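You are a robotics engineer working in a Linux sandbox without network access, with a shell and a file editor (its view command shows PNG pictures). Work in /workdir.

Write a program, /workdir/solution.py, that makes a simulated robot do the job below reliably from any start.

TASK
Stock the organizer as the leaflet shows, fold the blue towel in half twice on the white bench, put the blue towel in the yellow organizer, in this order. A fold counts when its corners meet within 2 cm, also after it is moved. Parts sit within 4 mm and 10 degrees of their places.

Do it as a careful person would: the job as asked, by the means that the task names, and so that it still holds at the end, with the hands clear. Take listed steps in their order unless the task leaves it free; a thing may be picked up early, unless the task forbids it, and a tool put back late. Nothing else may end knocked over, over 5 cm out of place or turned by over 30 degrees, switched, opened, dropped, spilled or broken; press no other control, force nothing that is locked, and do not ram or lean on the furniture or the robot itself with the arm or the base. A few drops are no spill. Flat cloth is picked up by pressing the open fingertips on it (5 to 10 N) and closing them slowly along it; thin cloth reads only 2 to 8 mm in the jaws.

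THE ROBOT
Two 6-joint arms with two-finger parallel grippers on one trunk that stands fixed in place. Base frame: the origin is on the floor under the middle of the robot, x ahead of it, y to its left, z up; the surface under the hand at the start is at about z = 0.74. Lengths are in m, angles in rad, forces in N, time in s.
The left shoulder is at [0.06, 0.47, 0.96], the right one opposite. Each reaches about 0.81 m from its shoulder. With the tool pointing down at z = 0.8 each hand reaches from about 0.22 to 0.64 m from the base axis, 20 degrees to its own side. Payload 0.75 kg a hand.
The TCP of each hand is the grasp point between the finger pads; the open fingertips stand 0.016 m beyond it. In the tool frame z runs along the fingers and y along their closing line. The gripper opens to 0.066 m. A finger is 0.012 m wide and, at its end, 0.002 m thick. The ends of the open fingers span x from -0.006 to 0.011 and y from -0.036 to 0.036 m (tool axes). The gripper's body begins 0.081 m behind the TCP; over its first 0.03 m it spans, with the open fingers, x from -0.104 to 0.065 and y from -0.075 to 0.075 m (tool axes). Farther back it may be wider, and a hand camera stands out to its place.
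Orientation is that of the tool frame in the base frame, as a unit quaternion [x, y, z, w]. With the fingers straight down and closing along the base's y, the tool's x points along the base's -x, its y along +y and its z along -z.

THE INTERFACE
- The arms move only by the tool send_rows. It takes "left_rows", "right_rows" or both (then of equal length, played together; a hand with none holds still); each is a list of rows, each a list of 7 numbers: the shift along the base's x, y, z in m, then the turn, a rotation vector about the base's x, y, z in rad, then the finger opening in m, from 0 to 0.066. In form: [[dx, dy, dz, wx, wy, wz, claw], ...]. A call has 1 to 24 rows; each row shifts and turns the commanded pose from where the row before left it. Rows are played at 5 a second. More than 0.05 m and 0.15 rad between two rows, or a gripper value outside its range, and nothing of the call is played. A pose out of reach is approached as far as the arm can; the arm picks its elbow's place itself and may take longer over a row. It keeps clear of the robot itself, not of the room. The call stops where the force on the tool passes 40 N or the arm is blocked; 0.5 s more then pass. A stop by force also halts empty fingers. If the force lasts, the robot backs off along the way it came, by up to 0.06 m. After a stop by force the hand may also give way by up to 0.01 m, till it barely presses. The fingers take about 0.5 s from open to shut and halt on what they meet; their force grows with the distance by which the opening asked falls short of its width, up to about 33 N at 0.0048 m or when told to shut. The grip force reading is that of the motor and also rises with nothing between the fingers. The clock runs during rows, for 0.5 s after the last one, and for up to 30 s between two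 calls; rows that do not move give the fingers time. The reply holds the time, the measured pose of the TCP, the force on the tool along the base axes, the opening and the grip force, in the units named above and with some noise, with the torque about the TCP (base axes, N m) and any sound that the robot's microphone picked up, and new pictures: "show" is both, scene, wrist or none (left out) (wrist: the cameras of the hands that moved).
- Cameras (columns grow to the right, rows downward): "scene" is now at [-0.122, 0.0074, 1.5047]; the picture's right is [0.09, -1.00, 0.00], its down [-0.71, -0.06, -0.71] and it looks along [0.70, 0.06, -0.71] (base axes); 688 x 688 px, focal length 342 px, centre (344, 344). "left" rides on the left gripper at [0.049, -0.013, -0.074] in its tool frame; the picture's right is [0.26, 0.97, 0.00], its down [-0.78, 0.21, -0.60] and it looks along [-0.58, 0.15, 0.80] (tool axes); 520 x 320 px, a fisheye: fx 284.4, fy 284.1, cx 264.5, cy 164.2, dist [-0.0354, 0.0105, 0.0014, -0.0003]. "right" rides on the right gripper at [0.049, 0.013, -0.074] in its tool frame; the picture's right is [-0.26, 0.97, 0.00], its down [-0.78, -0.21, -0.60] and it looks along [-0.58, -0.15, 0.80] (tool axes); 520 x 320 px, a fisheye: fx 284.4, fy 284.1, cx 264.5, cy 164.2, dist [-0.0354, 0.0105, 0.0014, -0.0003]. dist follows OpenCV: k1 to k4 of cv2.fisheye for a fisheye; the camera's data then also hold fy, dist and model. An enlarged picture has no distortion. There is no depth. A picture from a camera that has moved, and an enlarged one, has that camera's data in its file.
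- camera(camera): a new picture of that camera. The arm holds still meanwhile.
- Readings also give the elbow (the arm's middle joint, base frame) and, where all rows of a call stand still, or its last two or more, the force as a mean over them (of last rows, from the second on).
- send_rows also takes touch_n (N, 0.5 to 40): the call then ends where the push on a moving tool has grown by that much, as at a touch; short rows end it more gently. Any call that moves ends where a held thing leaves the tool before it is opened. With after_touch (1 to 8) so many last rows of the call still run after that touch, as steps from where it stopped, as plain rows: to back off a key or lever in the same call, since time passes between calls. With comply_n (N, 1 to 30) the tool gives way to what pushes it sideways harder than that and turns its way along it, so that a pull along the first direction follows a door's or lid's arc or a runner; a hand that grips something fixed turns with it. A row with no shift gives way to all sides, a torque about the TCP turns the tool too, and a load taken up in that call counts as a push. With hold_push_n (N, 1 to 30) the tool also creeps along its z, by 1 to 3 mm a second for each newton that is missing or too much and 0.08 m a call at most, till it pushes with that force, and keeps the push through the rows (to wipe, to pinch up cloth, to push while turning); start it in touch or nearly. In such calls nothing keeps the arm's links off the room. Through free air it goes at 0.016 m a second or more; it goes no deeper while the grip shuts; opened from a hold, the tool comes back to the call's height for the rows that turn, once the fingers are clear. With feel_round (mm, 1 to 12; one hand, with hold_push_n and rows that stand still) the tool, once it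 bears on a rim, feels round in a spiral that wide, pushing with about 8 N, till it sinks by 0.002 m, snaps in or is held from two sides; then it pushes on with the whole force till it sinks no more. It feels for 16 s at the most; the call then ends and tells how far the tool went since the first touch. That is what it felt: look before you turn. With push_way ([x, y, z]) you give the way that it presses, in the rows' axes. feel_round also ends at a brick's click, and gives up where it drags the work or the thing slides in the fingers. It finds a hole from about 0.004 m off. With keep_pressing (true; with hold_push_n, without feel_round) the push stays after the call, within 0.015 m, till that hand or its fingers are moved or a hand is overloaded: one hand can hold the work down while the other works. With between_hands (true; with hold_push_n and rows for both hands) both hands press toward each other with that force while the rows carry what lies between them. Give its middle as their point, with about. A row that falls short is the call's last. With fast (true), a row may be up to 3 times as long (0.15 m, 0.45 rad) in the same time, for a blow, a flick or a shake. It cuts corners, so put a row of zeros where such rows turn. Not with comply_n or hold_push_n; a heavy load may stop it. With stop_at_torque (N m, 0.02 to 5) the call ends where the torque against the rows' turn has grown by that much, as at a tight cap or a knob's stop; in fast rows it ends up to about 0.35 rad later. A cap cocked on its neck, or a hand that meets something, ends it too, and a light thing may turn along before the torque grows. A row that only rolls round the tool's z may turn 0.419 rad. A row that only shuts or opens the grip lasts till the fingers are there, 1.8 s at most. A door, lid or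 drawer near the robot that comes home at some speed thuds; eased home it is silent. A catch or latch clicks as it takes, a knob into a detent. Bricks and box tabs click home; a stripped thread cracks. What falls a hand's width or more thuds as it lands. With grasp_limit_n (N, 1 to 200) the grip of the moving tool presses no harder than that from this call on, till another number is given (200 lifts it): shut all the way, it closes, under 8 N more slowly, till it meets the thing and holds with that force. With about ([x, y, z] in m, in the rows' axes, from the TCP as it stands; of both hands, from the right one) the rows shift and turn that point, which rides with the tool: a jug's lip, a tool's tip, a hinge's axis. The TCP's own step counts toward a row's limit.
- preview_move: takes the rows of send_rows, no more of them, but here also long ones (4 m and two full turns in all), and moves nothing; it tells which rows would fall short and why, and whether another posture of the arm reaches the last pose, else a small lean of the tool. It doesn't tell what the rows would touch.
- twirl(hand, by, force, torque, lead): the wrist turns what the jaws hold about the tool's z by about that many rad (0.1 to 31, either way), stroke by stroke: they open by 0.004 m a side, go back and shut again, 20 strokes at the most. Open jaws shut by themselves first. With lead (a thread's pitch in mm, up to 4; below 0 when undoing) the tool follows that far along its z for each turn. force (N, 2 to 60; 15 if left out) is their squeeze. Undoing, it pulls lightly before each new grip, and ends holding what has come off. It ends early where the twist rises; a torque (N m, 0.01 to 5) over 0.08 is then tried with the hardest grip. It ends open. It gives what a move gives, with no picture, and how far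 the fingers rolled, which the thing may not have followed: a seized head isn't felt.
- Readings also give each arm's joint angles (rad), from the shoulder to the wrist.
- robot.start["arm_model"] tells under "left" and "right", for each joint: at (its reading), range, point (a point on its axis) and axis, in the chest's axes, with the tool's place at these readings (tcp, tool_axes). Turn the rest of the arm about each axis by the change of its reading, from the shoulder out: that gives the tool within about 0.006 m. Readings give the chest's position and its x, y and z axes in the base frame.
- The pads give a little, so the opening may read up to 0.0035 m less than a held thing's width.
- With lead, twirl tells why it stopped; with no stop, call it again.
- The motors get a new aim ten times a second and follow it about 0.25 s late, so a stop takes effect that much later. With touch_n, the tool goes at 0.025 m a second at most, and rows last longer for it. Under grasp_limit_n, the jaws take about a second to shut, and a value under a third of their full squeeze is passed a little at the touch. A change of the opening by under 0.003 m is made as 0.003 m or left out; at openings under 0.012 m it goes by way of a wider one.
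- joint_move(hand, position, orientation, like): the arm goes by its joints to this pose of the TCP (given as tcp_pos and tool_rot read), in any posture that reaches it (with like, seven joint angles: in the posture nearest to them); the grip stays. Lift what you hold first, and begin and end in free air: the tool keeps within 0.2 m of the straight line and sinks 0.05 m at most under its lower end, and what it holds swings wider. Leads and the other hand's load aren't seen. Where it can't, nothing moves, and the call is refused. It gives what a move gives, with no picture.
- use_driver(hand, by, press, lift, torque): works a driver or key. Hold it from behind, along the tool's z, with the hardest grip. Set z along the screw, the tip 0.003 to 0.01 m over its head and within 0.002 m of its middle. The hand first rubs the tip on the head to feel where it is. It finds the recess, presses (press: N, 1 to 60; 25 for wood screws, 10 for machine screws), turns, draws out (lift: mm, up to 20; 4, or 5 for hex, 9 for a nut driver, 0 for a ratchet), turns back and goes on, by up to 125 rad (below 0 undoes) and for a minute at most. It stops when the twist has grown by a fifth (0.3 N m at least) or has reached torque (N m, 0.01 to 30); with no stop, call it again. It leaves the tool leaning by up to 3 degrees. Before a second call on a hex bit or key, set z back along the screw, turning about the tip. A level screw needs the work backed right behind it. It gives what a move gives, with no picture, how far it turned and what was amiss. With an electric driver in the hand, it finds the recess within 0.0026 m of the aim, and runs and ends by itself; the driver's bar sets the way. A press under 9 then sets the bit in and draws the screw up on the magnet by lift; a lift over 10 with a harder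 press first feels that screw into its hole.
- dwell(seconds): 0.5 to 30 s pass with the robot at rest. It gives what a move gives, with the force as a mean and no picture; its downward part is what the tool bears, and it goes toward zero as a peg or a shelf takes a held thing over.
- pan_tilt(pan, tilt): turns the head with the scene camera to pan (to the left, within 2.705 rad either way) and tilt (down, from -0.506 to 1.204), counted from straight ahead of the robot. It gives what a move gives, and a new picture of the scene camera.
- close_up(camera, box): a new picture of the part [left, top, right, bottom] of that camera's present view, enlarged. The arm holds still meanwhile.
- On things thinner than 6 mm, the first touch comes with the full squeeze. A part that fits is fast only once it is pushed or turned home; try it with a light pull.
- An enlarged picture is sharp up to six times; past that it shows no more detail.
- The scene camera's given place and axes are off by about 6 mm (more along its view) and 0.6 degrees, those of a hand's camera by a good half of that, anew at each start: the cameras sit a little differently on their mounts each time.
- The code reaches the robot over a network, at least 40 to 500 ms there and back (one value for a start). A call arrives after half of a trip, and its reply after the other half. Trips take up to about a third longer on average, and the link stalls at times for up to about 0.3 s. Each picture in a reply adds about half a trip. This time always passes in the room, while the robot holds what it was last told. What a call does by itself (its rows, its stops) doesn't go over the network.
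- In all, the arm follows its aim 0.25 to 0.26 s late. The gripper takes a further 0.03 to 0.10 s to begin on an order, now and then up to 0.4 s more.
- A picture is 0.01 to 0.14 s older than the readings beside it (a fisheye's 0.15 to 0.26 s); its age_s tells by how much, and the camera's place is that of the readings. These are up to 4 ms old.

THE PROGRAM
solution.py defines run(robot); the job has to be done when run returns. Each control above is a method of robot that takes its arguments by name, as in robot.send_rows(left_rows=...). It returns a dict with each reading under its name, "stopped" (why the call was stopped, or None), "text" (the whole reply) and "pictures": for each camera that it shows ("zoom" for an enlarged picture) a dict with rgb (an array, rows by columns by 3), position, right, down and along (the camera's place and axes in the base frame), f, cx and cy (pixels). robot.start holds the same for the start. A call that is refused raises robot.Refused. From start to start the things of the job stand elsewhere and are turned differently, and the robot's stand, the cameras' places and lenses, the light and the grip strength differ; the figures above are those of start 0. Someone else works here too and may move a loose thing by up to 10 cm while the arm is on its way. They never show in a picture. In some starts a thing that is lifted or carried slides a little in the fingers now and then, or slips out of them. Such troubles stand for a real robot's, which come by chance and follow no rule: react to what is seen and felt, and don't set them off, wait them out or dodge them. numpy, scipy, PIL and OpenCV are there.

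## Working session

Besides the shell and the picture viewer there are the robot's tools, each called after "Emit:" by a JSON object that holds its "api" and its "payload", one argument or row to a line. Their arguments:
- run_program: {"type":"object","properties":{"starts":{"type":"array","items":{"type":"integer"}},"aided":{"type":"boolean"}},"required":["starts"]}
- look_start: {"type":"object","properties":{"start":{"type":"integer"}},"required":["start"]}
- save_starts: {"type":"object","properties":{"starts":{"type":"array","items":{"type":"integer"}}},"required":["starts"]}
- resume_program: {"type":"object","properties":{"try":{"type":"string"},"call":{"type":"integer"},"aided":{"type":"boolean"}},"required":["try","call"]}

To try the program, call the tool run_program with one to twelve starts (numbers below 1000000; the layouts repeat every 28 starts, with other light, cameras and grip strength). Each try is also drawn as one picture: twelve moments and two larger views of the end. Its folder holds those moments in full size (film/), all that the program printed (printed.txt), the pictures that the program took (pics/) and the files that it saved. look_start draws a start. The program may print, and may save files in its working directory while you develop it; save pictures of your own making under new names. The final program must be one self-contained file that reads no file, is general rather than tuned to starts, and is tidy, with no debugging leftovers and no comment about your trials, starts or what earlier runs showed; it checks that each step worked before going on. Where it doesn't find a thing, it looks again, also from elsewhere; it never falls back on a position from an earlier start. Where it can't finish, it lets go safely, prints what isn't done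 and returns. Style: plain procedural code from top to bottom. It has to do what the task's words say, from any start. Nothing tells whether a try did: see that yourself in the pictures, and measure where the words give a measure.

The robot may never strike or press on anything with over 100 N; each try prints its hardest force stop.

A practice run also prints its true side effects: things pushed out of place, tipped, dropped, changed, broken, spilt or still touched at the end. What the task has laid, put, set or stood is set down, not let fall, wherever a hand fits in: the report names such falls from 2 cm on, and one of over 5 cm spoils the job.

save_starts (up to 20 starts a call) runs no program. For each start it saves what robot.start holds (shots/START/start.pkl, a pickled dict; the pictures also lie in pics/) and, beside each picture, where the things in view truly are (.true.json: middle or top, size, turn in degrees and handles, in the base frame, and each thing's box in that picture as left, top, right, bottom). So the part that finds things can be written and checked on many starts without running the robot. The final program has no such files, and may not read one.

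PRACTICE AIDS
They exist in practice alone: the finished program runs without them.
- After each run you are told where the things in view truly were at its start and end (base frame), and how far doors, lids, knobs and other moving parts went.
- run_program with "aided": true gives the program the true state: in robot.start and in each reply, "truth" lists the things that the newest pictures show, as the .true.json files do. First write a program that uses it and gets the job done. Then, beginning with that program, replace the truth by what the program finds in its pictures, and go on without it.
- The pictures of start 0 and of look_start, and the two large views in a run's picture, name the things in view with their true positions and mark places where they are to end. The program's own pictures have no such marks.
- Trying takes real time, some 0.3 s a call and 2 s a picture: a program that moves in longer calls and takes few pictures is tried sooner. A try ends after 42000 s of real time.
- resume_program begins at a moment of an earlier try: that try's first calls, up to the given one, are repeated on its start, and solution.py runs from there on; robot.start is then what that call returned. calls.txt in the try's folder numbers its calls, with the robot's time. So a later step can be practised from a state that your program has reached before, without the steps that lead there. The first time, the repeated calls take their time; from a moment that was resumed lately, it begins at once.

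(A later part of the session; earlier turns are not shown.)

```bash
cd /workdir; cat dev/p2_see.py
```

```text
# ---------------------------------------------------------------- the things on the bench

FLOOR, BLOCK, WALL = 0.744, 0.764, 0.77      # heights of the organizer
HALF_ORGANIZER = np.array([0.165, 0.128])    # its x runs from the labels to the tray
THREAD = 0.0129                              # the length of a nipple's threaded ends
KINDS = {'brass': {'radius': 0.0106, 'bore': 0.0077, 'row': -0.130, 'hole': 0.01165},
         'black': {'radius': 0.0132, 'bore': 0.0103, 'row': -0.077, 'hole': 0.0143}}

# As the leaflet has it: brass in the front row, then black in the back row, each from 1.5 in at the left to 4 in.
NIPPLES = [dict(KINDS[kind], kind=kind, name=f'{1.5 + size / 2:g} in {kind} nipple', length=0.0254 * (1.5 + size / 2),
                place=np.array([KINDS[kind]['row'], 0.1 - 0.04 * size]), state='lost', middle=None, axis=UP,
                failed=[], not_at=[], moves=0)
           for kind in KINDS for size in range(6)]
ORGANIZER, LEAFLET, TOP, WHITE = {}, {}, {}, {}


def on_organizer(local, z, pose=None):
    """Points given in the organizer's axes, for one pose (x, y, yaw) of it or many."""
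    x, y, yaw = np.moveaxis(np.asarray(ORGANIZER['pose'] if pose is None else pose), -1, 0).reshape(
        (3,) + np.shape(pose)[:-1] + (1,) * (np.ndim(local) - 1))
    a, b = np.moveaxis(np.asarray(local), -1, 0)
    return np.stack(np.broadcast_arrays(x + a * np.cos(yaw) - b * np.sin(yaw), y + a * np.sin(yaw) + b * np.cos(yaw), z), -1)


def in_organizer(points):
    return (points[..., :2] - ORGANIZER['pose'][:2]) @ rot_z(ORGANIZER['pose'][2])[:2, :2]


def organizer_gap(points):
    outside = np.abs(in_organizer(points)) - HALF_ORGANIZER
    return norm(np.maximum(outside, 0)) + np.minimum(outside.max(-1), 0)


def ground(points):
    """The height of what a thing would rest on at these points."""
    return np.where(organizer_gap(points) > 0, BENCH, np.where(in_organizer(points)[..., 0] < -0.055, BLOCK, FLOOR))


def seat_of(nipple):
    return on_organizer(nipple['place'], FLOOR + nipple['length'] / 2)


# ---------------------------------------------------------------- reading pictures

def ramp(values, zero, one):
    return np.clip((values - zero) / (one - zero), 0, 1)


def white_of(cameras):
    colours = np.vstack([camera['rgb'][::4, ::4].reshape(-1, 3) for camera in cameras]) + 1.0
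    colours = colours[np.ptp(colours, axis=1) < 0.3 * colours.max(1)]
    return np.median(colours[colours.mean(1) > 0.5 * np.percentile(colours.mean(1), 90)], 0).astype(np.float32)


def read_view(camera, source, hidden=None):
    """Adds the picture's colours relative to the bench's, and how pale, yellow, dark and grey each pixel is."""
    colour = cv2.GaussianBlur(camera['rgb'].astype(np.float32), (0, 0), 0.8) / WHITE[source]
    light = colour.mean(2)
    warmth = (colour[..., 0] - colour[..., 2]) / (colour[..., 0] + colour[..., 2] + 0.1)
    yellow = ramp(warmth, 0.14, 0.3)
    dark = ramp(light, 0.38 - 0.03 * yellow, 0.28 - 0.06 * yellow)
    pale = ramp(light, 0.55, 0.68) * (1 - yellow) * ramp(warmth, -0.15, -0.08)
    classes = np.dstack([pale, yellow * (1 - dark), dark, np.maximum(1 - pale - dark - yellow * (1 - dark), 0)])
    seen = np.ones_like(light) if hidden is None else 1 - hidden.astype(np.float32)
    return dict(camera, colour=np.dstack([colour, seen]), classes=classes * seen[..., None])


# Cross sections of a finger: z, its least and most x, and its least and most y counted from the pad.
FINGER = np.array([(0.016, -0.004, 0.008, 0.0, 0.003), (-0.034, -0.024, 0.022, 0.006, 0.02), (-0.081, -0.026, 0.026, 0.008, 0.028)])


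def finger_points(opening, side):
    return np.array([(x, side * (opening / 2 + y), z) for z in np.linspace(0.016, -0.081, 17)
                     for x0, x1, y0, y1 in [[np.interp(-z, -FINGER[:, 0], FINGER[:, k]) for k in range(1, 5)]]
                     for x in np.linspace(x0, x1, 4) for y in (y0, y1)])


def finger_hulls(opening):
    return [points[points[:, 2] > -0.05] for points in (finger_points(opening, side) for side in (-1, 1))]


def hand_look(robot, hand):
    return read_view(hand_view(robot, hand), hand, covered(ARM[hand]['camera'], finger_hulls(ARM[hand]['width']), 2))


def blanked(view, clouds):
    seen = 1 - covered(view, clouds)[..., None]
    return dict(view, colour=view['colour'] * seen, classes=view['classes'] * seen)


def scene_look(robot, middle, half):
    return read_view(scene_zoom(robot, at(middle, BENCH + 0.02), half), 'scene')


def climb(score, start, steps, rounds=4):
    """Goes uphill on a function that scores many parameter rows at once, with ever shorter steps."""
    moves = np.array(np.meshgrid(*[[0, -1, 1]] * len(start))).reshape(len(start), -1).T
    best, steps = np.array(start, float), np.array(steps, float)
    for _ in range(rounds):
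        for _ in range(8):
            scores = score(best + moves * steps)
            best = best + moves[np.argmax(scores)] * steps
            if np.argmax(scores) == 0:
                break
        steps = steps / 2
    return best, scores.max()


def edge_strength(view, points, outward):
    """The change in colour across contours, and whether both of their sides are in sight."""
    inside, outside = (sample(view, points + way * outward, view['colour']) for way in (-1, 1))
    return (outside - inside)[..., :3], np.minimum(inside[..., 3], outside[..., 3]) > 0.99


# ---------------------------------------------------------------- finding the bench, the organizer and the leaflet

def find_bench(views):
    """Finds the near, left and right edges of the bench's top, each as a point and the way inward from it."""
    grid = level_grid((0.55, 0.1), 0.9, 0.004)[115:-170]
    pale = np.max([sample(view, grid, view['classes'])[..., 0] for view in views], axis=0) > 0.5
    _, labels, stats, _ = cv2.connectedComponentsWithStats(cv2.morphologyEx(pale.astype(np.uint8), cv2.MORPH_OPEN, np.ones((5, 5))))
    points = grid[np.isin(labels, 1 + np.flatnonzero(stats[1:, 4] > 2000)), :2]
    yaw = min(np.radians(np.arange(-10, 10.1, 0.25)),
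              key=lambda yaw: np.mean(points @ heading(yaw)) - np.percentile(points @ heading(yaw), 0.3))
    TOP['inward'] = np.array([heading(yaw), heading(yaw + np.pi / 2), heading(yaw - np.pi / 2)])
    TOP['edges'] = np.percentile(points @ TOP['inward'].T, 0.1, axis=0)


def bench_margin(points):
    return (points[..., :2] @ TOP['inward'].T - TOP['edges']).min(-1)


def organizer_pattern(local):
    holes = np.min([norm(local - nipple['place']) - nipple['hole'] for nipple in NIPPLES], axis=0)
    outside = (np.abs(local) - HALF_ORGANIZER).max(-1)
    return np.select([holes < 0, outside < 0, outside < 0.024], [-3.0, 1.0, -1.5], 0.0).astype(np.float32)


def organizer_likeness(view, points):
    classes, colour = sample(view, points, view['classes']), sample(view, points, view['colour'])
    return classes[..., 1] * (2 * ramp(colour[..., 0], 0.75, 0.95) - 1) - classes[..., 0]


def fit_holes(view, pose, turn):
    """Lays the holes' rims on their edges in a picture. Returns the organizer's pose and the rims' contrast."""
    ways = heading(np.linspace(0, 2 * np.pi, 24, endpoint=False)).T
    rims = np.vstack([nipple['place'] + nipple['hole'] * ways for nipple in NIPPLES])
    outward = on_organizer(0.0008 * np.tile(ways, (len(NIPPLES), 1)), 0, (0, 0, pose[2]))

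    def poses(rows):
        yaw = pose[2] + rows[:, 2]
        return np.column_stack([pose[:2] + rows[:, :2] + 0.1 * (heading(yaw).T - heading(pose[2])), yaw])

    def score(rows):
        change, seen = edge_strength(view, on_organizer(rims, BLOCK, poses(rows)), outward)
        return (np.clip(change[..., 0], -0.2, 0.7) * seen).sum(1) / max(seen[0].sum(), 24)

    best, contrast = max((climb(score, [x, y, 0], [0.0015, 0.0015, turn], 5) for x in (-0.002, 0.002) for y in (-0.002, 0.002)),
                         key=lambda fit: fit[1])
    return poses(best[None])[0], contrast


def fit_block(views, nipple):
    """Measures the holes' rims from close by. Returns the mouth of the nipple's hole and the organizer's pose, or None."""
    pose, contrast = fit_holes(views[0], ORGANIZER['pose'], 0)
    if contrast < 0.05 or norm(pose - ORGANIZER['pose']) > 0.015:
        return None
    ways = heading(np.linspace(0, 2 * np.pi, 32, endpoint=False)).T
    mouth, empty = on_organizer(nipple['place'], BLOCK, pose), [other for other in NIPPLES if other['state'] != 'seated']
    rims = on_organizer(np.vstack([other['place'] + other['hole'] * ways for other in empty] * len(views)), BLOCK, pose) - mouth
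    outward = on_organizer(np.tile(ways, (len(empty) * len(views), 1)), 0, (0, 0, pose[2]))
    eyes = np.repeat([view['pos'] for view in views], len(rims) // len(views), axis=0)
    usual, across = np.array([0.003, 0.003, 0.002, 0.008, 0.008, 0.01]), np.arange(-0.003, 0.00301, 0.0001)

    def placed(x):
        return mouth + x[:3] + rims @ rot(x[3:]).T

    x = np.zeros(6)
    for _ in range(3):
        strips = np.split(placed(x)[:, None] + across[:, None] * outward[:, None], len(views))
        colour = np.vstack([sample(view, strip, view['colour']) for view, strip in zip(views, strips)])
        rise = colour[:, 8:, 0] - colour[:, :-8, 0]
        clear = (colour[..., 3].min(1) > 0.99) & (rise.max(1) > 0.05)
        if clear.sum() < (40 if len(views) == 1 else 20):
            return None
        weights = np.maximum(rise - 0.6 * rise.max(1, keepdims=True), 1e-9)
        edges = placed(x) + (weights @ across[4:-4] / weights.sum(1))[:, None] * outward
        normals = unit(np.cross(np.cross(UP, outward), edges - eyes))
        fit = least_squares(lambda x: np.r_[((placed(x) - edges) * normals).sum(1)[clear] / 0.0002, x / usual], x,
                            loss='soft_l1', x_scale=usual)
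        x = fit.x
    if np.median(np.abs(fit.fun)) > 1.5:
        return None
    yaw = pose[2] + x[5]
    return mouth + x[:3], np.r_[on_organizer(-nipple['place'], 0, np.r_[mouth[:2] + x[:2], yaw])[:2], yaw]


def find_organizer(view):
    grid = level_grid((0.5, 0.0), 0.46, 0.004, BLOCK)
    likeness, best = organizer_likeness(view, grid), (0, None)
    patch = level_grid((0.002, 0.002), 0.236, 0.004)[..., :2]
    for yaw in np.radians(np.arange(-180, 180, 3)):
        pattern = organizer_pattern(patch @ rot_z(yaw)[:2, :2])
        _, score, _, (column, row) = cv2.minMaxLoc(cv2.matchTemplate(likeness, pattern, cv2.TM_CCORR))
        if score / np.abs(pattern).sum() > best[0]:
            best = score / np.abs(pattern).sum(), np.r_[grid[row, column, :2] - patch[0, 0], yaw]
    if best[0] < 0.3:
        return None
    pose, contrast = fit_holes(view, best[1], 0.012)
    return pose if contrast > 0.15 else best[1]


def find_leaflet(views):
    """Finds the shadow under the leaflet's lower edge."""
    best = (0,)
    for yaw in np.radians(np.arange(-24, 24.1, 0.5)):
        grid = (level_grid((0, 0), 0.45, 0.002)[110:-110] - BENCH * UP) @ rot_z(yaw).T + [0.72, -0.08, BENCH]
        light = np.max([sample(view, grid, view['colour'])[..., 2] for view in views], axis=0)
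        step = np.clip(light[2:] - light[:-2], -0.15, 0.15) * (light[2:] > 0.6) * (light[:-2] > 0.3)
        along = cv2.blur(step, (210, 1), borderType=cv2.BORDER_CONSTANT)
        _, score, _, (column, row) = cv2.minMaxLoc(along - 0.25 * np.maximum(grid[1:-1, :, 0] - 0.7, 0))
        best = max(best, (score, *grid[row, column, :2], yaw))
    if best[0] > 0.05:
        LEAFLET['pose'] = np.array(best[1:])
    return best[0] > 0.05


# ---------------------------------------------------------------- finding nipples

def nipple_outline(nipple, middle, axis, margin=0.0):
    frame = nipple_axes(middle + [0.3, 0.5, 0.7], middle, axis)[0]
    rings = [ring(way * nipple['length'] / 2, nipple['radius'] + margin, range(0, 360, 20)) for way in (-1, 0, 1)]
    return middle + np.vstack(rings) @ frame


def without(view, nipples):
    """The view with these nipples blanked out."""
    return blanked(view, [nipple_outline(nipple, nipple['middle'], nipple['axis'], 0.0012)
                          for nipple in nipples if nipple['state'] != 'lost'])


def nipple_axes(eye, middles, axes):
    """Each nipple's axis toward the end that faces the eye, the way across it to the eye, and the way to its side."""
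    toward = unit(eye - middles)
    facing = (toward * axes).sum(-1, keepdims=True)
    axes = axes * np.where(facing < 0, -1, 1)
    front = unit(toward - np.abs(facing) * axes)
    return np.stack([axes, front, np.cross(axes, front)], -2), np.abs(facing)


def ring(along, radius, degrees):
    return [(along, radius * np.cos(angle), radius * np.sin(angle)) for angle in np.radians(degrees)]


def nipple_pattern(nipple):
    """Points on and round a nipple, how each counts when pale, yellow, dark or grey, and if it is on the end face."""
    half, radius, brass = nipple['length'] / 2, nipple['radius'], nipple['kind'] == 'brass'
    body = (-1, 1, -0.6, -0.6) if brass else (-1, -1, 1, -0.2)
    thread = body if brass else (-0.4, -1, -0.4, 1)
    round_it = (0.7, -0.5, 0, 0.5) if brass else (0.7, 0, -0.5, 0.2)
    parts = [(ring(half, 0.7 * nipple['bore'], range(0, 360, 45)) + ring(half, 0, [0, 0]), (-1, -0.6, 1, -0.6), 1),
             (ring(half, (radius + nipple['bore']) / 2, range(0, 360, 45)), (0, 1, -0.5, 0) if brass else (-1, -1, 1, 0.3), 1),
             (ring(half, radius + 0.002, range(90, 271, 30)), round_it, 1),
             (ring(-half - 0.001, radius + 0.002, range(-60, 61, 20)), round_it, 0)]
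    for along in (0.003 - half, 0.011 - half, half - 0.011, half - 0.004):
        parts.append((ring(along, radius, (-45, 0, 45)), thread, 0))
    for along in np.linspace(0.017 - half, half - 0.017, 4):
        parts.append((ring(along, radius, (-50, 0, 50)), body, 0))
    for along in np.linspace(0.003 - half, half - 0.003, 6):
        parts.append((ring(along, radius + 0.002, (-90, 90)), round_it, 0))
    return [np.array([part[k] if k else point for part in parts for point in part[0]]) for k in range(3)]


def nipple_scores(views, nipple, middles, axes):
    """How well the nipple fits the pictures in each of these poses, from -1 to about 0.8."""
    local, worth, on_end = nipple_pattern(nipple)
    parts, total, weight = np.column_stack([worth[:, 0] <= 0, worth[:, 0] > 0]).astype(float), 0, 0
    for view in views:
        frames, facing = nipple_axes(view['pos'], middles, axes)
        classes = sample(view, middles[:, None] + local @ frames, view['classes'])
        shown = np.where(on_end, ramp(facing, 0.1, 0.5), ramp(facing, 1, 0.85))
        total = total + (shown * (classes * worth).sum(2)) @ parts
        weight = weight + (shown * classes.sum(2)) @ parts
    return total / np.maximum(weight, [25, 12]) @ [0.7, 0.3]


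def resting(nipple, rows):
    """The middles and axes for rows of x, y (standing) or x, y, heading (lying)."""
    lying = rows.shape[1] == 3
    middles = np.column_stack([rows[:, :2], ground(rows) + (nipple['radius'] if lying else nipple['length'] / 2)])
    return middles, np.column_stack([heading(rows[:, 2]).T, 0 * rows[:, 2]]) if lying else UP + 0 * middles


def row_of(nipple):
    return nipple['middle'][:2] if nipple['axis'][2] > 0.7 else np.r_[nipple['middle'][:2], bearing(nipple['axis'])]


def rest_at(nipple, row):
    middles, axes = resting(nipple, row[None])
    nipple.update(state='loose', middle=middles[0], axis=axes[0])


def fit_resting(views, nipple, row, step=0.002):
    return climb(lambda rows: nipple_scores(views, nipple, *resting(nipple, rows)), row, [step, step, 0.08][:len(row)], 3)


def likelihood(views, nipple, rows):
    """The score of resting places, less what speaks against them."""
    missed = sum(norm(rows[:, :2] - place) < 0.025 for place in nipple['not_at'])
    return nipple_scores(views, nipple, *resting(nipple, rows)) - 0.12 * missed


def best_place(views, nipple, lying):
    """Where on the bench or in the tray the nipple fits the pictures best: a row for resting, and its score."""
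    grid = level_grid((0.55, -0.15), 0.54, 0.004)[45:-45]
    grid[..., 2] = ground(grid)
    body = np.array((-1, 1, -0.3, -0.3) if nipple['kind'] == 'brass' else (-1, -1, 0.7, 0.7), np.float32)
    bore = np.array((-1, -0.3, 1, -0.3), np.float32)
    probes = [(nipple['radius'], body)] if lying else [(nipple['length'], bore), (0.6 * nipple['length'], body), (0.01, body)]
    votes = sum(sample(view, grid + height * UP, view['classes']) @ worth for view in views for height, worth in probes)
    votes = cv2.GaussianBlur(votes, (0, 0), 1) - cv2.blur(votes, (11, 11))
    peaks = (votes == cv2.dilate(votes, np.ones((3, 3)))) & (bench_margin(grid) > 0)
    rows = grid[peaks][np.argsort(-votes[peaks])[:40], :2]
    rows = (rows[:, None] + level_grid((0, 0), 0.004, 0.004)[..., :2].reshape(-1, 2) + 0.002).reshape(-1, 2)
    if lying:
        rows = np.array([(*row, angle) for row in rows for angle in np.arange(0, np.pi, 0.2)])
    rows = rows[np.argsort(-likelihood(views, nipple, rows))[:6]]
    rows = np.array([fit_resting(views, nipple, row)[0] for row in rows])
    scores = likelihood(views, nipple, rows)
    return rows[np.argmax(scores)], scores.max()


def find_nipples(views, postures):
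    """Looks for the lost nipples, taking the best fit first and blanking it out for the others."""
    views, fits = [without(view, NIPPLES) for view in views], {}
    while True:
        lost = [nipple for nipple in NIPPLES if nipple['state'] == 'lost']
        for nipple in lost:
            row, score = fits.get(nipple['name'], (None, 1))
            if row is None or likelihood(views, nipple, row[None])[0] < max(score - 0.05, 0.55):
                fits[nipple['name']] = max((best_place(views, nipple, posture == 'lying') for posture in postures),
                                           key=lambda fit: fit[1])
        nipple = max(lost, key=lambda nipple: fits[nipple['name']][1], default=None)
        if nipple is None or fits[nipple['name']][1] < 0.33:
            return
        rest_at(nipple, fits[nipple['name']][0])
        views = [without(view, [nipple]) for view in views]


def nipple_edges(view, nipple, middles, axes):
    """How sharply a nipple's rims, the ends of its threads and its sides show in a picture, for each of these poses."""
    half, radius, front = nipple['length'] / 2, nipple['radius'], range(-60, 61, 10)
    arcs = np.array(ring(half, radius - 0.0004, range(0, 360, 15)) + ring(half, nipple['bore'], range(0, 360, 15))
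                    + ring(half - THREAD, radius, front) + ring(THREAD - half, radius, front) + ring(-half, radius - 0.0004, front))
    sides = np.vstack([ring(along, radius, (-80, 80)) for along in np.linspace(0.002 - half, half - 0.004, 14)])
    frames = nipple_axes(view['pos'], middles, axes)[0]
    points = middles[:, None] + np.vstack([arcs, sides]) @ frames
    tangents = np.vstack([np.cross([1, 0, 0], arcs), 0 * sides + [1, 0, 0]]) @ frames
    change, seen = edge_strength(view, points, 0.0005 * unit(np.cross(tangents, points - view['pos'])))
    return (np.sqrt(np.minimum(norm(change), 0.6)) * seen).sum(1) / np.maximum(seen.sum(1), 30)


def fit_closely(view, nipple):
    """Fits a resting nipple in a hand's picture. Returns its row and a score, which is over 1 if it is really there."""
    def score(rows):
        poses = resting(nipple, rows)
        return nipple_scores([view], nipple, *poses) + 2 * nipple_edges(view, nipple, *poses)

    row = fit_resting([view], nipple, row_of(nipple))[0]
    return climb(score, row, [0.001, 0.001, 0.03][:len(row)], 4)
```

```bash
cd /workdir; cat dev/p3_stock.py
```

```text
# ---------------------------------------------------------------- keeping the gripper clear of things

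# The gripper's rail, cameras and motor as boxes in the tool's axes: middle and half size.
BODY = [((0, 0, -0.096), (0.03, 0.075, 0.015)), ((0.056, 0, -0.082), (0.011, 0.025, 0.011)),
        ((-0.07, 0, -0.12), (0.034, 0.025, 0.025)), ((0, 0, -0.16), (0.04, 0.035, 0.05))]
MAP = level_grid((0.55, 0.05), 0.8, 0.002)[200:-200]
MARGINS = {0.002: np.inf, 0.005: 3.0, 0.009: 1.0, 0.015: 0.3}    # what it costs to come closer to a thing


def gripper_points(opening):
    parts = [finger_points(opening, side) for side in (-1, 1)]
    for middle, half in BODY:
        box = np.stack(np.meshgrid(*[np.linspace(-1, 1, int(size / 0.009) + 2) for size in half]), -1).reshape(-1, 3)
        parts.append(middle + box[(np.abs(box[:, 0]) == 1) | (box[:, 2] == 1)] * half)
    return np.vstack(parts)


def height_map(but=None):
    """How high things stand on the bench."""
    gap, local = organizer_gap(MAP), in_organizer(MAP)
    heights = np.where((-0.005 < gap) & (gap < 0) & (local[..., 0] > -0.058), WALL, ground(MAP))
    behind, aside = np.moveaxis((MAP[..., :2] - LEAFLET['pose'][:2]) @ rot_z(LEAFLET['pose'][2])[:2, :2], -1, 0)
    heights = np.maximum(heights, BENCH + np.clip(3 * behind + 0.015, 0, 0.29) * (np.abs(aside) < 0.218))
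    heights = np.maximum(heights, BENCH + 0.06 * TOP['towel'])
    for nipple in NIPPLES:
        if nipple is not but and nipple['state'] in ('loose', 'seated'):
            end = nipple['length'] / 2 * nipple['axis']
            offset = MAP[..., :2] - nipple['middle'][:2]
            along = np.clip(offset @ end[:2] / max(end[:2] @ end[:2], 1e-9), -1, 1)
            top = nipple['middle'][2] + abs(end[2]) + nipple['radius'] * norm(nipple['axis'][:2])
            heights = np.maximum(heights, top * (norm(offset - along[..., None] * end[:2]) < nipple['radius'] + 0.001))
    return heights.astype(np.float32)


def widened(heights, margin):
    return cv2.dilate(heights, cv2.getStructuringElement(cv2.MORPH_ELLIPSE, (2 * round(margin / 0.002) + 1,) * 2))


def height_at(heights, points):
    cells = np.clip(np.rint((points[..., :2] - MAP[0, 0, :2]) / 0.002).astype(int), 0, np.subtract(heights.shape, 1))
    return heights[cells[..., 0], cells[..., 1]]


def sunk(heights, points, positions, axes):
    """How deep the tool's points lie under a height map, for each pose."""
    placed = positions[..., None, :] + points @ np.swapaxes(axes, -1, -2)
    return (height_at(heights, placed) - placed[..., 2]).max(-1)


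def travel(robot, hand, goal, heights, load=(), grip=None):
    """Goes up, over what stands in the way, and down to a pose, with a load given as points in the tool's axes.
    Tells whether nothing stopped it."""
    start = tcp(hand)
    points = np.vstack([gripper_points(ARM[hand]['width']), gripper_points(grip or 0), np.reshape(load, (-1, 3))])
    positions, axes = map(np.array, zip(start, *line(hand, start, goal, 0.04)))
    need = positions[:, 2] + sunk(widened(heights, 0.022), points, positions, axes) + 0.018
    need = np.max([need, np.r_[need[1:], goal[0][2]], np.r_[start[0][2], need[:-1]]], axis=0)
    k = 0
    while k < len(need) - 1:
        ahead = k + 1 + np.argmax((need[k + 1:] - need[k]) / np.arange(1, len(need) - k))
        need[k:ahead + 1] = np.linspace(need[k], need[ahead], ahead - k + 1)
        k = ahead
    positions[:, 2] = need
    way = list(zip(positions, axes))
    path = (line(hand, start, way[0], 0.025) + way[:1]) * bool(need[0] > start[0][2] + 0.004) + way[1:]
    if need[-1] > goal[0][2] + 0.004:
        path += way[-1:] + line(hand, way[-1], goal, 0.025)
    return not follow(robot, {hand: path + path[-1:]}, grip)['stopped']


def park(robot, hand):
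    for _ in range(3):
        if norm(tcp(hand)[0] - parked(hand)[0]) > 0.05:
            travel(robot, hand, parked(hand), height_map())


def look_pose(hand, near, nipple, points, worth, opening, load=None):
    """A free pose close to this one from which the hand's camera sees enough of these points, by what each is worth."""
    shifts = np.array(np.meshgrid(np.arange(-0.04, 0.07, 0.02), np.arange(-0.045, 0.05, 0.015), np.arange(0, 0.17, 0.015)))
    shifts, turns = shifts.reshape(3, -1).T, np.array([0, -0.4, 0.4, -0.9, 0.9])[:, None]
    pivot, flat = points[np.argmax(worth)], rot_z(yaw_of(hand, near))
    positions = pivot + (near[0] - pivot + shifts * [-1, 1, 1] @ flat.T) @ np.swapaxes(rot_z(turns[:, 0]), 1, 2)
    positions, axes = positions.reshape(-1, 3), np.repeat(rot_z(turns[:, 0]) @ near[1], len(shifts), axis=0)
    carried = [] if load is None else [load]
    free = reaches(hand, positions, axes, REACH + 0.005)
    bulk = np.vstack([gripper_points(opening)] + carried)
    free[free] = sunk(widened(height_map(), 0.009), bulk, positions[free], axes[free]) < -0.015
    camera, heights = ARM[hand]['camera'], height_map(nipple)
    local = (points - positions[:, None]) @ axes
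    hidden = covered(camera, finger_hulls(opening) + carried, 8)
    hidden[:12], hidden[-12:], hidden[:, :12], hidden[:, -12:] = 1, 1, 1, 1
    seen = sample(camera, local, hidden, 1) == 0
    eyes = positions + axes @ camera['pos']
    for distance in np.arange(0.016, 0.13, 0.008):
        on_the_way = points + distance * unit(eyes[:, None] - points)
        seen &= height_at(heights, on_the_way) < on_the_way[..., 2]
    costs = 2 * np.maximum(1 - seen @ worth, 0) + (5 * norm(shifts) + 0.4 * np.abs(turns)).ravel() + 10 * ~free
    log('    look pose', mm(positions[np.argmin(costs)] - near[0]), '%.2f seen %.2f' % (costs.min(), (seen @ worth)[np.argmin(costs)]))
    return positions[np.argmin(costs)], axes[np.argmin(costs)]


def point_of(hand, point):
    """Where a point given in the tool's axes is."""
    position, axes = tcp(hand)
    return position + axes @ point


def lift(robot, hand, height, step=0.006):
    position, axes = tcp(hand)
    move(robot, hand, position + height * UP, axes, step)


def aim(robot, hand, point, target, within):
    """Brings a point of the tool over a target with the waist and the wrist, which have the least friction."""
    def place(q):
        position, axes = forward(hand, q)
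        return (position + axes @ point)[:2]

    for _ in range(4):
        q = inverse(hand, *tcp(hand))
        miss = target[:2] - place(q)
        if norm(miss) < within:
            break
        turns = np.eye(6)[[0, 4]]
        slopes = np.column_stack([place(q + 0.001 * turn) - place(q) for turn in turns]) / 0.001
        step = np.linalg.solve(slopes.T @ slopes + 0.0005 * np.eye(2), slopes.T @ miss)
        follow(robot, {hand: [forward(hand, q + np.clip(step, -0.04, 0.04) @ turns)]})


# ---------------------------------------------------------------- planning how to move a nipple

PADS = np.array([0.0015, 0, 0.008])    # the point of the tool that is put on a nipple's axis
GRIPS = [(tilt, depth) for tilt in (0, 0.15, 0.3, 0.42, 0.55, 0.68, 0.8, 0.95, -0.15, -0.3, -0.55, -0.8, -0.95)
         for depth in (0.009, 0.018, 0.032)]
UPRIGHT = rot_z(np.radians(np.arange(0, 360, 15)))
AWKWARD = np.array([10 * max(tilt - 0.35, 0) + 3 * max(-tilt, 0) for tilt, _ in GRIPS])    # for finding a hole


def opening_for(nipple):
    return 2 * nipple['radius'] + 0.013


def frames_of(nipple):
    """The turns that take an upright nipple to this one's pose and leave the fingers' closing line level."""
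    if nipple['axis'][2] > 0.7:
        return UPRIGHT
    return np.array([rot_z(bearing(nipple['axis']) + end) @ rot_y(way * np.pi / 2) for end in (0, np.pi) for way in (-1, 1)])


def grasps(hand, nipple, middle, frames, layers):
    """For each grip, the cost and the pose of the best way to hold the nipple at this place."""
    tilts, depths = np.array(GRIPS).T
    axes = frames @ (rot_y(-tilts) @ DOWN)[:, None]
    positions = middle + frames[..., 2] * (nipple['length'] / 2 - depths)[:, None, None] - axes @ PADS
    positions[..., 2] += 0.003 * (frames is not UPRIGHT)
    fine = reaches(hand, positions, axes) & reaches(hand, positions + 0.12 * UP, axes, REACH + 0.012)
    fine &= (depths < nipple['length'] / 2)[:, None]
    q = np.abs(inverse(hand, positions, axes))
    costs = np.where(fine, 0.3 * q[..., 3] + 0.1 * q[..., 5], np.inf)
    costs += (2 * tilts ** 2 + 0.3 * (tilts < 0) + np.select([depths < 0.01, depths > 0.02], [0.5, 0.2]))[:, None]
    costs += 2 * np.bincount(nipple['failed'], minlength=len(GRIPS))[:, None]
    points = gripper_points(opening_for(nipple))
    for margin, cost in MARGINS.items():
        left = np.isfinite(costs)
        costs[left] += np.where(sunk(layers[margin], points, positions[left], axes[left]) > -margin / 2, cost, 0)
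    best = np.arange(len(GRIPS)), costs.argmin(1)
    return costs[best], list(zip(positions[best], axes[best]))


def carry_plan(hand, picks, puts, middle):
    grip = np.argmin(picks[0] + puts[0])
    return {'cost': (picks[0] + puts[0])[grip], 'hand': hand, 'grip': grip, 'pick': picks[1][grip], 'put': puts[1][grip],
            'middle': middle}


def plan_move(nipple, aside=False):
    """The best way to the nipple's hole: straight there, or first to a free spot where it can be gripped anew."""
    heights = height_map(nipple)
    layers = {margin: widened(heights, margin) for margin in MARGINS}
    picks = {hand: grasps(hand, nipple, nipple['middle'], frames_of(nipple), layers) for hand in ARM}
    seats = {hand: grasps(hand, nipple, seat_of(nipple) + 0.004 * UP, UPRIGHT, layers) for hand in ARM}
    seats = {hand: (costs + AWKWARD, poses) for hand, (costs, poses) in seats.items()}
    best = min((carry_plan(hand, picks[hand], seats[hand], None) for hand in ARM), key=lambda plan: plan['cost'])
    if aside or nipple['axis'][2] < 0.7:
        best['cost'] = np.inf
    if best['cost'] > 3.5 and min(pick[0].min() for pick in picks.values()) < np.inf:
        spots = MAP[40:240:16, 120:540:16].reshape(-1, 3).copy()
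        spots[:, 2] = ground(spots)
        free = height_at(widened(heights, 0.04), spots) < np.minimum(spots[:, 2], FLOOR) + 0.001
        free &= (bench_margin(spots) > 0.035) & (norm(spots[:, :2] - nipple['middle'][:2]) > 0.08 * aside)
        for middle in spots[free] + nipple['length'] / 2 * UP:
            there = {hand: grasps(hand, nipple, middle, UPRIGHT, layers) for hand in ARM}
            plan = min((carry_plan(hand, picks[hand], there[hand], middle) for hand in ARM), key=lambda plan: plan['cost'])
            plan['cost'] += 2 + min(99, *((there[hand][0] + seats[hand][0]).min() for hand in ARM))
            plan['cost'] += 0.5 * norm(middle - nipple['middle'])
            best = min(best, plan, key=lambda plan: plan['cost'])
    return best


def next_move():
    """The nipple to move next and its plan: brass before black, and short before long unless that is hard."""
    todo = in_state('loose')
    row, options = [nipple for nipple in todo if nipple['kind'] == todo[0]['kind']], []
    for nipple in row:
        options.append((nipple, plan_move(nipple)))
        if options[-1][1]['cost'] < 12:
            break
    best = min(options, key=lambda option: option[1]['cost'])
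    if best[1]['cost'] < 50:
        return best
    for nipple in sorted(todo, key=lambda other: norm(other['middle'][:2] - row[0]['middle'][:2]))[1:]:
        if not nipple['moves'] and norm(nipple['middle'][:2] - row[0]['middle'][:2]) < 0.15:
            plan = plan_move(nipple, aside=True)
            if plan['cost'] < np.inf:
                return nipple, plan
    return row[0], None


# ---------------------------------------------------------------- keeping track of the things

def place_organizer(pose):
    ORGANIZER['pose'] = pose
    for nipple in NIPPLES:
        if nipple['state'] == 'seated':
            nipple['middle'] = seat_of(nipple)


def in_state(state):
    return [nipple for nipple in NIPPLES if nipple['state'] == state]


def look_over_bench(robot):
    """Parks the arms and finds the organizer, the leaflet and the towel with the scene camera. Returns its views."""
    for hand in ARM:
        park(robot, hand)
    for middle, half in (((0.55, 0.03), 0.31), ((0.5, 0.0), 0.45), ((0.5, -0.1), 0.26)):
        views = [scene_look(robot, middle, half), scene_look(robot, (0.66, -0.36), 0.26), scene_look(robot, (0.38, -0.42), 0.26)]
        pose = find_organizer(views[0])
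        if pose is not None and find_leaflet(views[:2]):
            break
    else:
        raise GiveUp('the organizer or the leaflet is not to be seen')
    if not in_state('seated') or organizer_gap(on_organizer(HALF_ORGANIZER * [[1, 1], [-1, -1], [1, -1], [-1, 1]], 0, pose)).max() > 0.015:
        place_organizer(pose)
    TOP['towel'] = is_blue(sample(views[0], MAP + 0.02 * UP)) & (bench_margin(MAP) > 0.03)
    return views


def bore_shows(view, nipple):
    """How much of a seated nipple's dark bore shows at the height of its top."""
    tops = level_grid(nipple['middle'], 0.0045, 0.001, FLOOR + nipple['length']).reshape(-1, 1, 3)
    bore, rim = (sample(view, tops + np.array(ring(0, radius, range(0, 360, 30)))[:, ::-1], view['classes'])[..., 2].mean(1)
                 for radius in (0.6 * nipple['bore'], nipple['radius'] - 0.001))
    return (bore - rim * (nipple['kind'] == 'brass')).max()


def check_nipples(views):
    """Counts the nipples as lost that don't show where they are thought to be."""
    for nipple in in_state('seated'):
        log('   check', nipple['name'], '%.2f' % bore_shows(views[0], nipple))
        if bore_shows(views[0], nipple) < 0.25:
            nipple['state'] = 'lost'
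    for nipple in in_state('loose'):
        others = [other for other in NIPPLES if other is not nipple]
        score = fit_resting([without(view, others) for view in views], nipple, row_of(nipple))[1]
        log('   check', nipple['name'], '%.2f' % score)
        if score < 0.15:
            nipple['state'] = 'lost'


def search_nipples(robot, hand_views):
    """Looks for the lost nipples on the bare bench, from the head and then from the hands, and at last anywhere."""
    views = look_over_bench(robot)
    check_nipples(views)
    views += hand_views
    corners = (HALF_ORGANIZER + 0.004) * [[1, 1], [-1, -1], [1, -1], [-1, 1]]
    known = [np.vstack([on_organizer(corners, z) for z in (BENCH, WALL)])]
    if TOP['towel'].any():
        known.append(np.vstack([MAP[TOP['towel']] + [0, y, z] for y, z in ((0.012, 0), (-0.012, 0), (0, 0.03))]))
    for hand, poses in ((None, []), ('right', [pair[1] for pair in SURVEY[::2]]), ('left', [pair[0] for pair in SURVEY[6:]])):
        if in_state('lost'):
            for pose in poses:
                travel(robot, hand, (np.add(pose[:3], [-0.02, 0, 0.02]), tool(*pose[3:])), height_map(), grip=OPEN)
                views.append(hand_look(robot, hand))
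            if hand:
                park(robot, hand)
            keep_views(views)
            find_nipples([blanked(view, known) for view in views], ['standing', 'lying'])
    find_nipples(views, ['standing', 'lying'])


def foot_of(nipple, held):
    """The lower end of a held nipple, whose middle and axis are given in the tool's axes."""
    return held[0] - nipple['length'] / 2 * held[1]


def fit_held(view, pose, nipple, held):
    """How the nipple sits in the fingers now: it may have slid along or across itself, or swung between the pads."""
    def sitting(rows):
        middles = held[0] - PADS + rows[:, :3] @ [np.cross([0, 1, 0], held[1]), [0, 1, 0], held[1]]
        return PADS + np.einsum('nij,nj->ni', rot_y(rows[:, 3]), middles), rot_y(rows[:, 3]) @ held[1]

    def score(rows):
        middles, axes = sitting(rows)
        middles, axes = pose[0] + middles @ pose[1].T, axes @ pose[1].T
        return (0.5 * nipple_scores([view], nipple, middles, axes) + 2 * nipple_edges(view, nipple, middles, axes)
                - 0.02 * np.log1p(np.abs(rows / steps)).sum(1))

    steps = np.array([0.001, 0.0005, 0.001, 0.01])
    rows = np.array(np.meshgrid(np.arange(-6, 7, 2), 0, np.arange(-12, 13, 2), np.arange(-60, 61, 4))).reshape(4, -1).T * steps
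    starts = [np.zeros(4), *rows[np.argsort(-score(rows))[:4]]]
    row = max((climb(score, start, steps, 3) for start in starts), key=lambda fit: fit[1])[0]
    return tuple(part[0] for part in sitting(row[None]))


def upright_at(nipple, held, axes, foot):
    """The tool's pose, near these axes, that has the held nipple upright with its foot there."""
    axis = axes @ held[1]
    axes = rot(unit(np.cross(axis, UP)) * np.arccos(min(axis[2], 1))) @ axes
    return foot - axes @ foot_of(nipple, held), axes


def look_at_held(robot, hand, nipple, held):
    """Returns the hand's view without the nipples, and how the held one sits in the fingers."""
    view, (position, axes) = hand_look(robot, hand), tcp(hand)
    held = fit_held(view, (position, axes), nipple, held)
    nipple.update(middle=position + axes @ held[0], axis=axes @ held[1])
    keep('over', hand, view, nipple, held)
    return without(view, NIPPLES), held


# ---------------------------------------------------------------- stocking the organizer

# Where to aim from a hole's middle, away from the shoulder and to the side, as long as the nipple lands on the rim.
NUDGES = 0.001 * np.array([(-0.4, 0), (-0.7, 0), (-0.5, 1.2), (-0.5, -1.2), (-2.2, 0), (1.2, 0), (-0.5, 0), (-1, 2.2), (-1, -2.2)])


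def holding(hand, nipple):
    return abs(ARM[hand]['width'] + 0.001 - 2 * nipple['radius']) < 0.003


def take(robot, nipple, plan, hand_views):
    """Looks at the nipple from close by and grips it. Returns its middle and axis in the tool's axes, or None."""
    hand, (position, axes), opening = plan['hand'], plan['pick'], opening_for(nipple)
    outline = nipple_outline(nipple, nipple['middle'], nipple['axis'], 0.003)
    hover = look_pose(hand, (position - 0.045 * axes[:, 2], axes), nipple, outline, np.full(len(outline), 1 / len(outline)), OPEN)
    travel(robot, hand, hover, height_map(), grip=OPEN)
    hand_views.append(hand_look(robot, hand))
    row, score = fit_closely(without(hand_views[-1], [other for other in NIPPLES if other is not nipple]), nipple)
    log('  look %.2f' % score, mm(row - row_of(nipple), 1)); keep('look', hand, hand_views[-1], nipple)
    if score < 1.05:
        nipple['not_at'].append(nipple['middle'][:2])
        nipple['state'] = 'lost'
        return None
    turn = rot_z((row - row_of(nipple))[2:].sum())
    offset, axes = turn @ (position - nipple['middle']), turn @ axes
    rest_at(nipple, row)
    position = nipple['middle'] + offset
    hand_views.clear()
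    hold_still(robot, hand, [opening])
    if travel(robot, hand, (position + 0.022 * UP, axes), height_map(nipple)):
        aim(robot, hand, PADS, position + axes @ PADS, 0.0012)
        move(robot, hand, position, axes, 0.012)
        aim(robot, hand, PADS, position + axes @ PADS, 0.0012)
        hold_still(robot, hand, [0, 0])
    log('    shut w', ARM[hand]['width'], mm(tcp(hand)[0] - position, 1))
    if not holding(hand, nipple):
        let_go_of(robot, hand, nipple, 'lost')
        return None
    plan['pick'] = position, axes = tcp(hand)
    nipple['state'] = 'held'
    middle, axis = (nipple['middle'] - position) @ axes * [1, 0, 1], unit(nipple['axis'] @ axes * [1, 0, 1])
    return middle, axis * np.sign(axis @ plan['put'][1][2])


def let_go_of(robot, hand, nipple, state):
    hold_still(robot, hand, [opening_for(nipple)])
    lift(robot, hand, 0.04, 0.02)
    nipple['state'] = state


def stand(robot, hand, nipple, held, axes, spot):
    """Stands the held nipple on the bench or in the tray."""
    foot = at(spot, ground(spot))
    travel(robot, hand, upright_at(nipple, held, axes, foot + 0.02 * UP), height_map(), nipple_outline(nipple, *held))
    if not holding(hand, nipple):
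        return let_go_of(robot, hand, nipple, 'lost')
    held = look_at_held(robot, hand, nipple, held)[1]
    move(robot, hand, *upright_at(nipple, held, axes, foot + 0.007 * UP), 0.008)
    lift(robot, hand, foot[2] - 0.002 - point_of(hand, foot_of(nipple, held))[2], 0.004)
    rest_at(nipple, point_of(hand, foot_of(nipple, held))[:2])
    log('    stood', mm(point_of(hand, foot_of(nipple, held)) - foot, 1))
    let_go_of(robot, hand, nipple, 'loose')


def sinks_in(robot, hand, foot, rim):
    """Lowers the foot of a held nipple under the rim's height, but no further than makes a light push if it is held up."""
    sent = point_of(hand, foot)[2]
    for level in rim - np.array([0.0035, 0.0065, 0.0095]):
        lift(robot, hand, min(level - sent, -0.001), 0.004)
        sent, height = level, point_of(hand, foot)[2]
        log('      sink', mm(height - rim, 1), ARM[hand]['force'])
        if height < rim - 0.005 or height > level + 0.0045:
            break
    return height < rim - 0.005


def measure_hole(robot, hand, nipple, held, axes):
    """Brings the held nipple over its hole, by way of a pose from which that shows. Returns what fit_block does."""
    ways = heading(np.linspace(0, 2 * np.pi, 16, endpoint=False)).T
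    empty = [other for other in NIPPLES if other['state'] != 'seated']
    rims = on_organizer(np.vstack([other['place'] + 1.2 * other['hole'] * ways for other in empty]), BLOCK + 0.001)
    worth = np.repeat([0.065 if other is nipple else 0.03 for other in empty], len(ways))
    over = upright_at(nipple, held, axes, on_organizer(nipple['place'], BLOCK + 0.018))
    aside = look_pose(hand, over, nipple, rims, worth, ARM[hand]['width'], nipple_outline(nipple, *held))
    views = []
    for pose in [aside, over][int(norm(aside[0] - over[0]) < 0.001):]:
        if holding(hand, nipple) and norm(tcp(hand)[0] - pose[0]) > 0.01:
            travel(robot, hand, pose, height_map(), nipple_outline(nipple, *held))
        if not holding(hand, nipple):
            return None, held
        view, held = look_at_held(robot, hand, nipple, held)
        views.append(view)
    return fit_block(views, nipple), held


def seat(robot, hand, nipple, held, axes):
    """Lowers the held nipple into its hole. Returns how it sits in the fingers if it is still held."""
    mouth = None
    for attempt, nudge in enumerate(NUDGES):
        h0, m0 = held, on_organizer(nipple['place'], BLOCK) if mouth is None else mouth
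        if attempt % 3 == 0:
            measured, held = measure_hole(robot, hand, nipple, held, axes)
        else:
            view, held = look_at_held(robot, hand, nipple, held)
            measured = fit_block([view], nipple)
        if not holding(hand, nipple):
            return let_go_of(robot, hand, nipple, 'lost')
        log('    over', None if measured is None else mm(measured[0] - m0, 1), 'dfoot', mm(foot_of(nipple, held) - foot_of(nipple, h0), 1))
        if measured is not None:
            mouth = measured[0]
            place_organizer(measured[1])
        elif attempt % 3 == 0:
            break
        outward, foot = rot_z(bearing(mouth - SHOULDER[hand]))[:, :2], foot_of(nipple, held)
        move(robot, hand, *upright_at(nipple, held, axes, mouth + (0.005 if attempt % 3 else 0.008) * UP), 0.006)
        aim(robot, hand, foot, mouth + outward @ nudge, 0.0005)
        log('      aimed', mm((point_of(hand, foot) - mouth) @ np.column_stack([outward, UP]), 1))
        went = sinks_in(robot, hand, foot, mouth[2])
        log('      ', went, mm((point_of(hand, foot) - mouth) @ np.column_stack([outward, UP]), 1))
        if went:
            lift(robot, hand, mouth[2] - BLOCK + FLOOR + 0.003 - point_of(hand, foot)[2], 0.005)
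            held = look_at_held(robot, hand, nipple, held)[1]
            log('      end', mm(point_of(hand, foot_of(nipple, held)) - mouth, 1), ARM[hand]['force'])
            if point_of(hand, foot_of(nipple, held))[2] < mouth[2] - 0.008:
                nipple.update(middle=seat_of(nipple), axis=UP)
                return let_go_of(robot, hand, nipple, 'seated')
        lift(robot, hand, mouth[2] + 0.018 - point_of(hand, foot_of(nipple, held))[2], 0.008)
    return held


def stock_organizer(robot, hand_views):
    views = look_over_bench(robot)
    find_nipples(views + hand_views, ['standing'])
    log('FOUND', ORGANIZER, LEAFLET); log_truth(); experiment(robot)
    while len(in_state('seated')) < len(NIPPLES):
        if in_state('lost'):
            log('SEARCH'); search_nipples(robot, hand_views); log_truth()
        if in_state('lost'):
            raise GiveUp(f"the {in_state('lost')[0]['name']} is not to be found")
        nipple, plan = next_move()
        nipple['moves'] += 1
        if nipple['moves'] > 8:
            raise GiveUp(f"the {nipple['name']} could not be put into its hole")
        if plan is None:
            log('NOPLAN', nipple['name'])
            nipple['not_at'].append(nipple['middle'][:2])
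            nipple['state'] = 'lost'
            continue
        hand, origin = plan['hand'], nipple['middle']
        log('MOVE', nipple['name'], hand, 'cost %.1f' % plan['cost'], GRIPS[plan['grip']], 'hole' if plan['middle'] is None else plan['middle'])
        park(robot, 'left' if hand == 'right' else 'right')
        hand_views.clear()
        held = take(robot, nipple, plan, hand_views)
        if held is not None and plan['middle'] is not None:
            stand(robot, hand, nipple, held, plan['put'][1], plan['middle'])
        elif held is not None:
            held = seat(robot, hand, nipple, held, plan['put'][1])
            if held is not None:
                log('BACK')
                nipple['failed'].append(plan['grip'])
                stand(robot, hand, nipple, held, plan['pick'][1], origin)
                look_over_bench(robot)
        if not in_state('loose') and not in_state('lost'):
            check_nipples(look_over_bench(robot))
```

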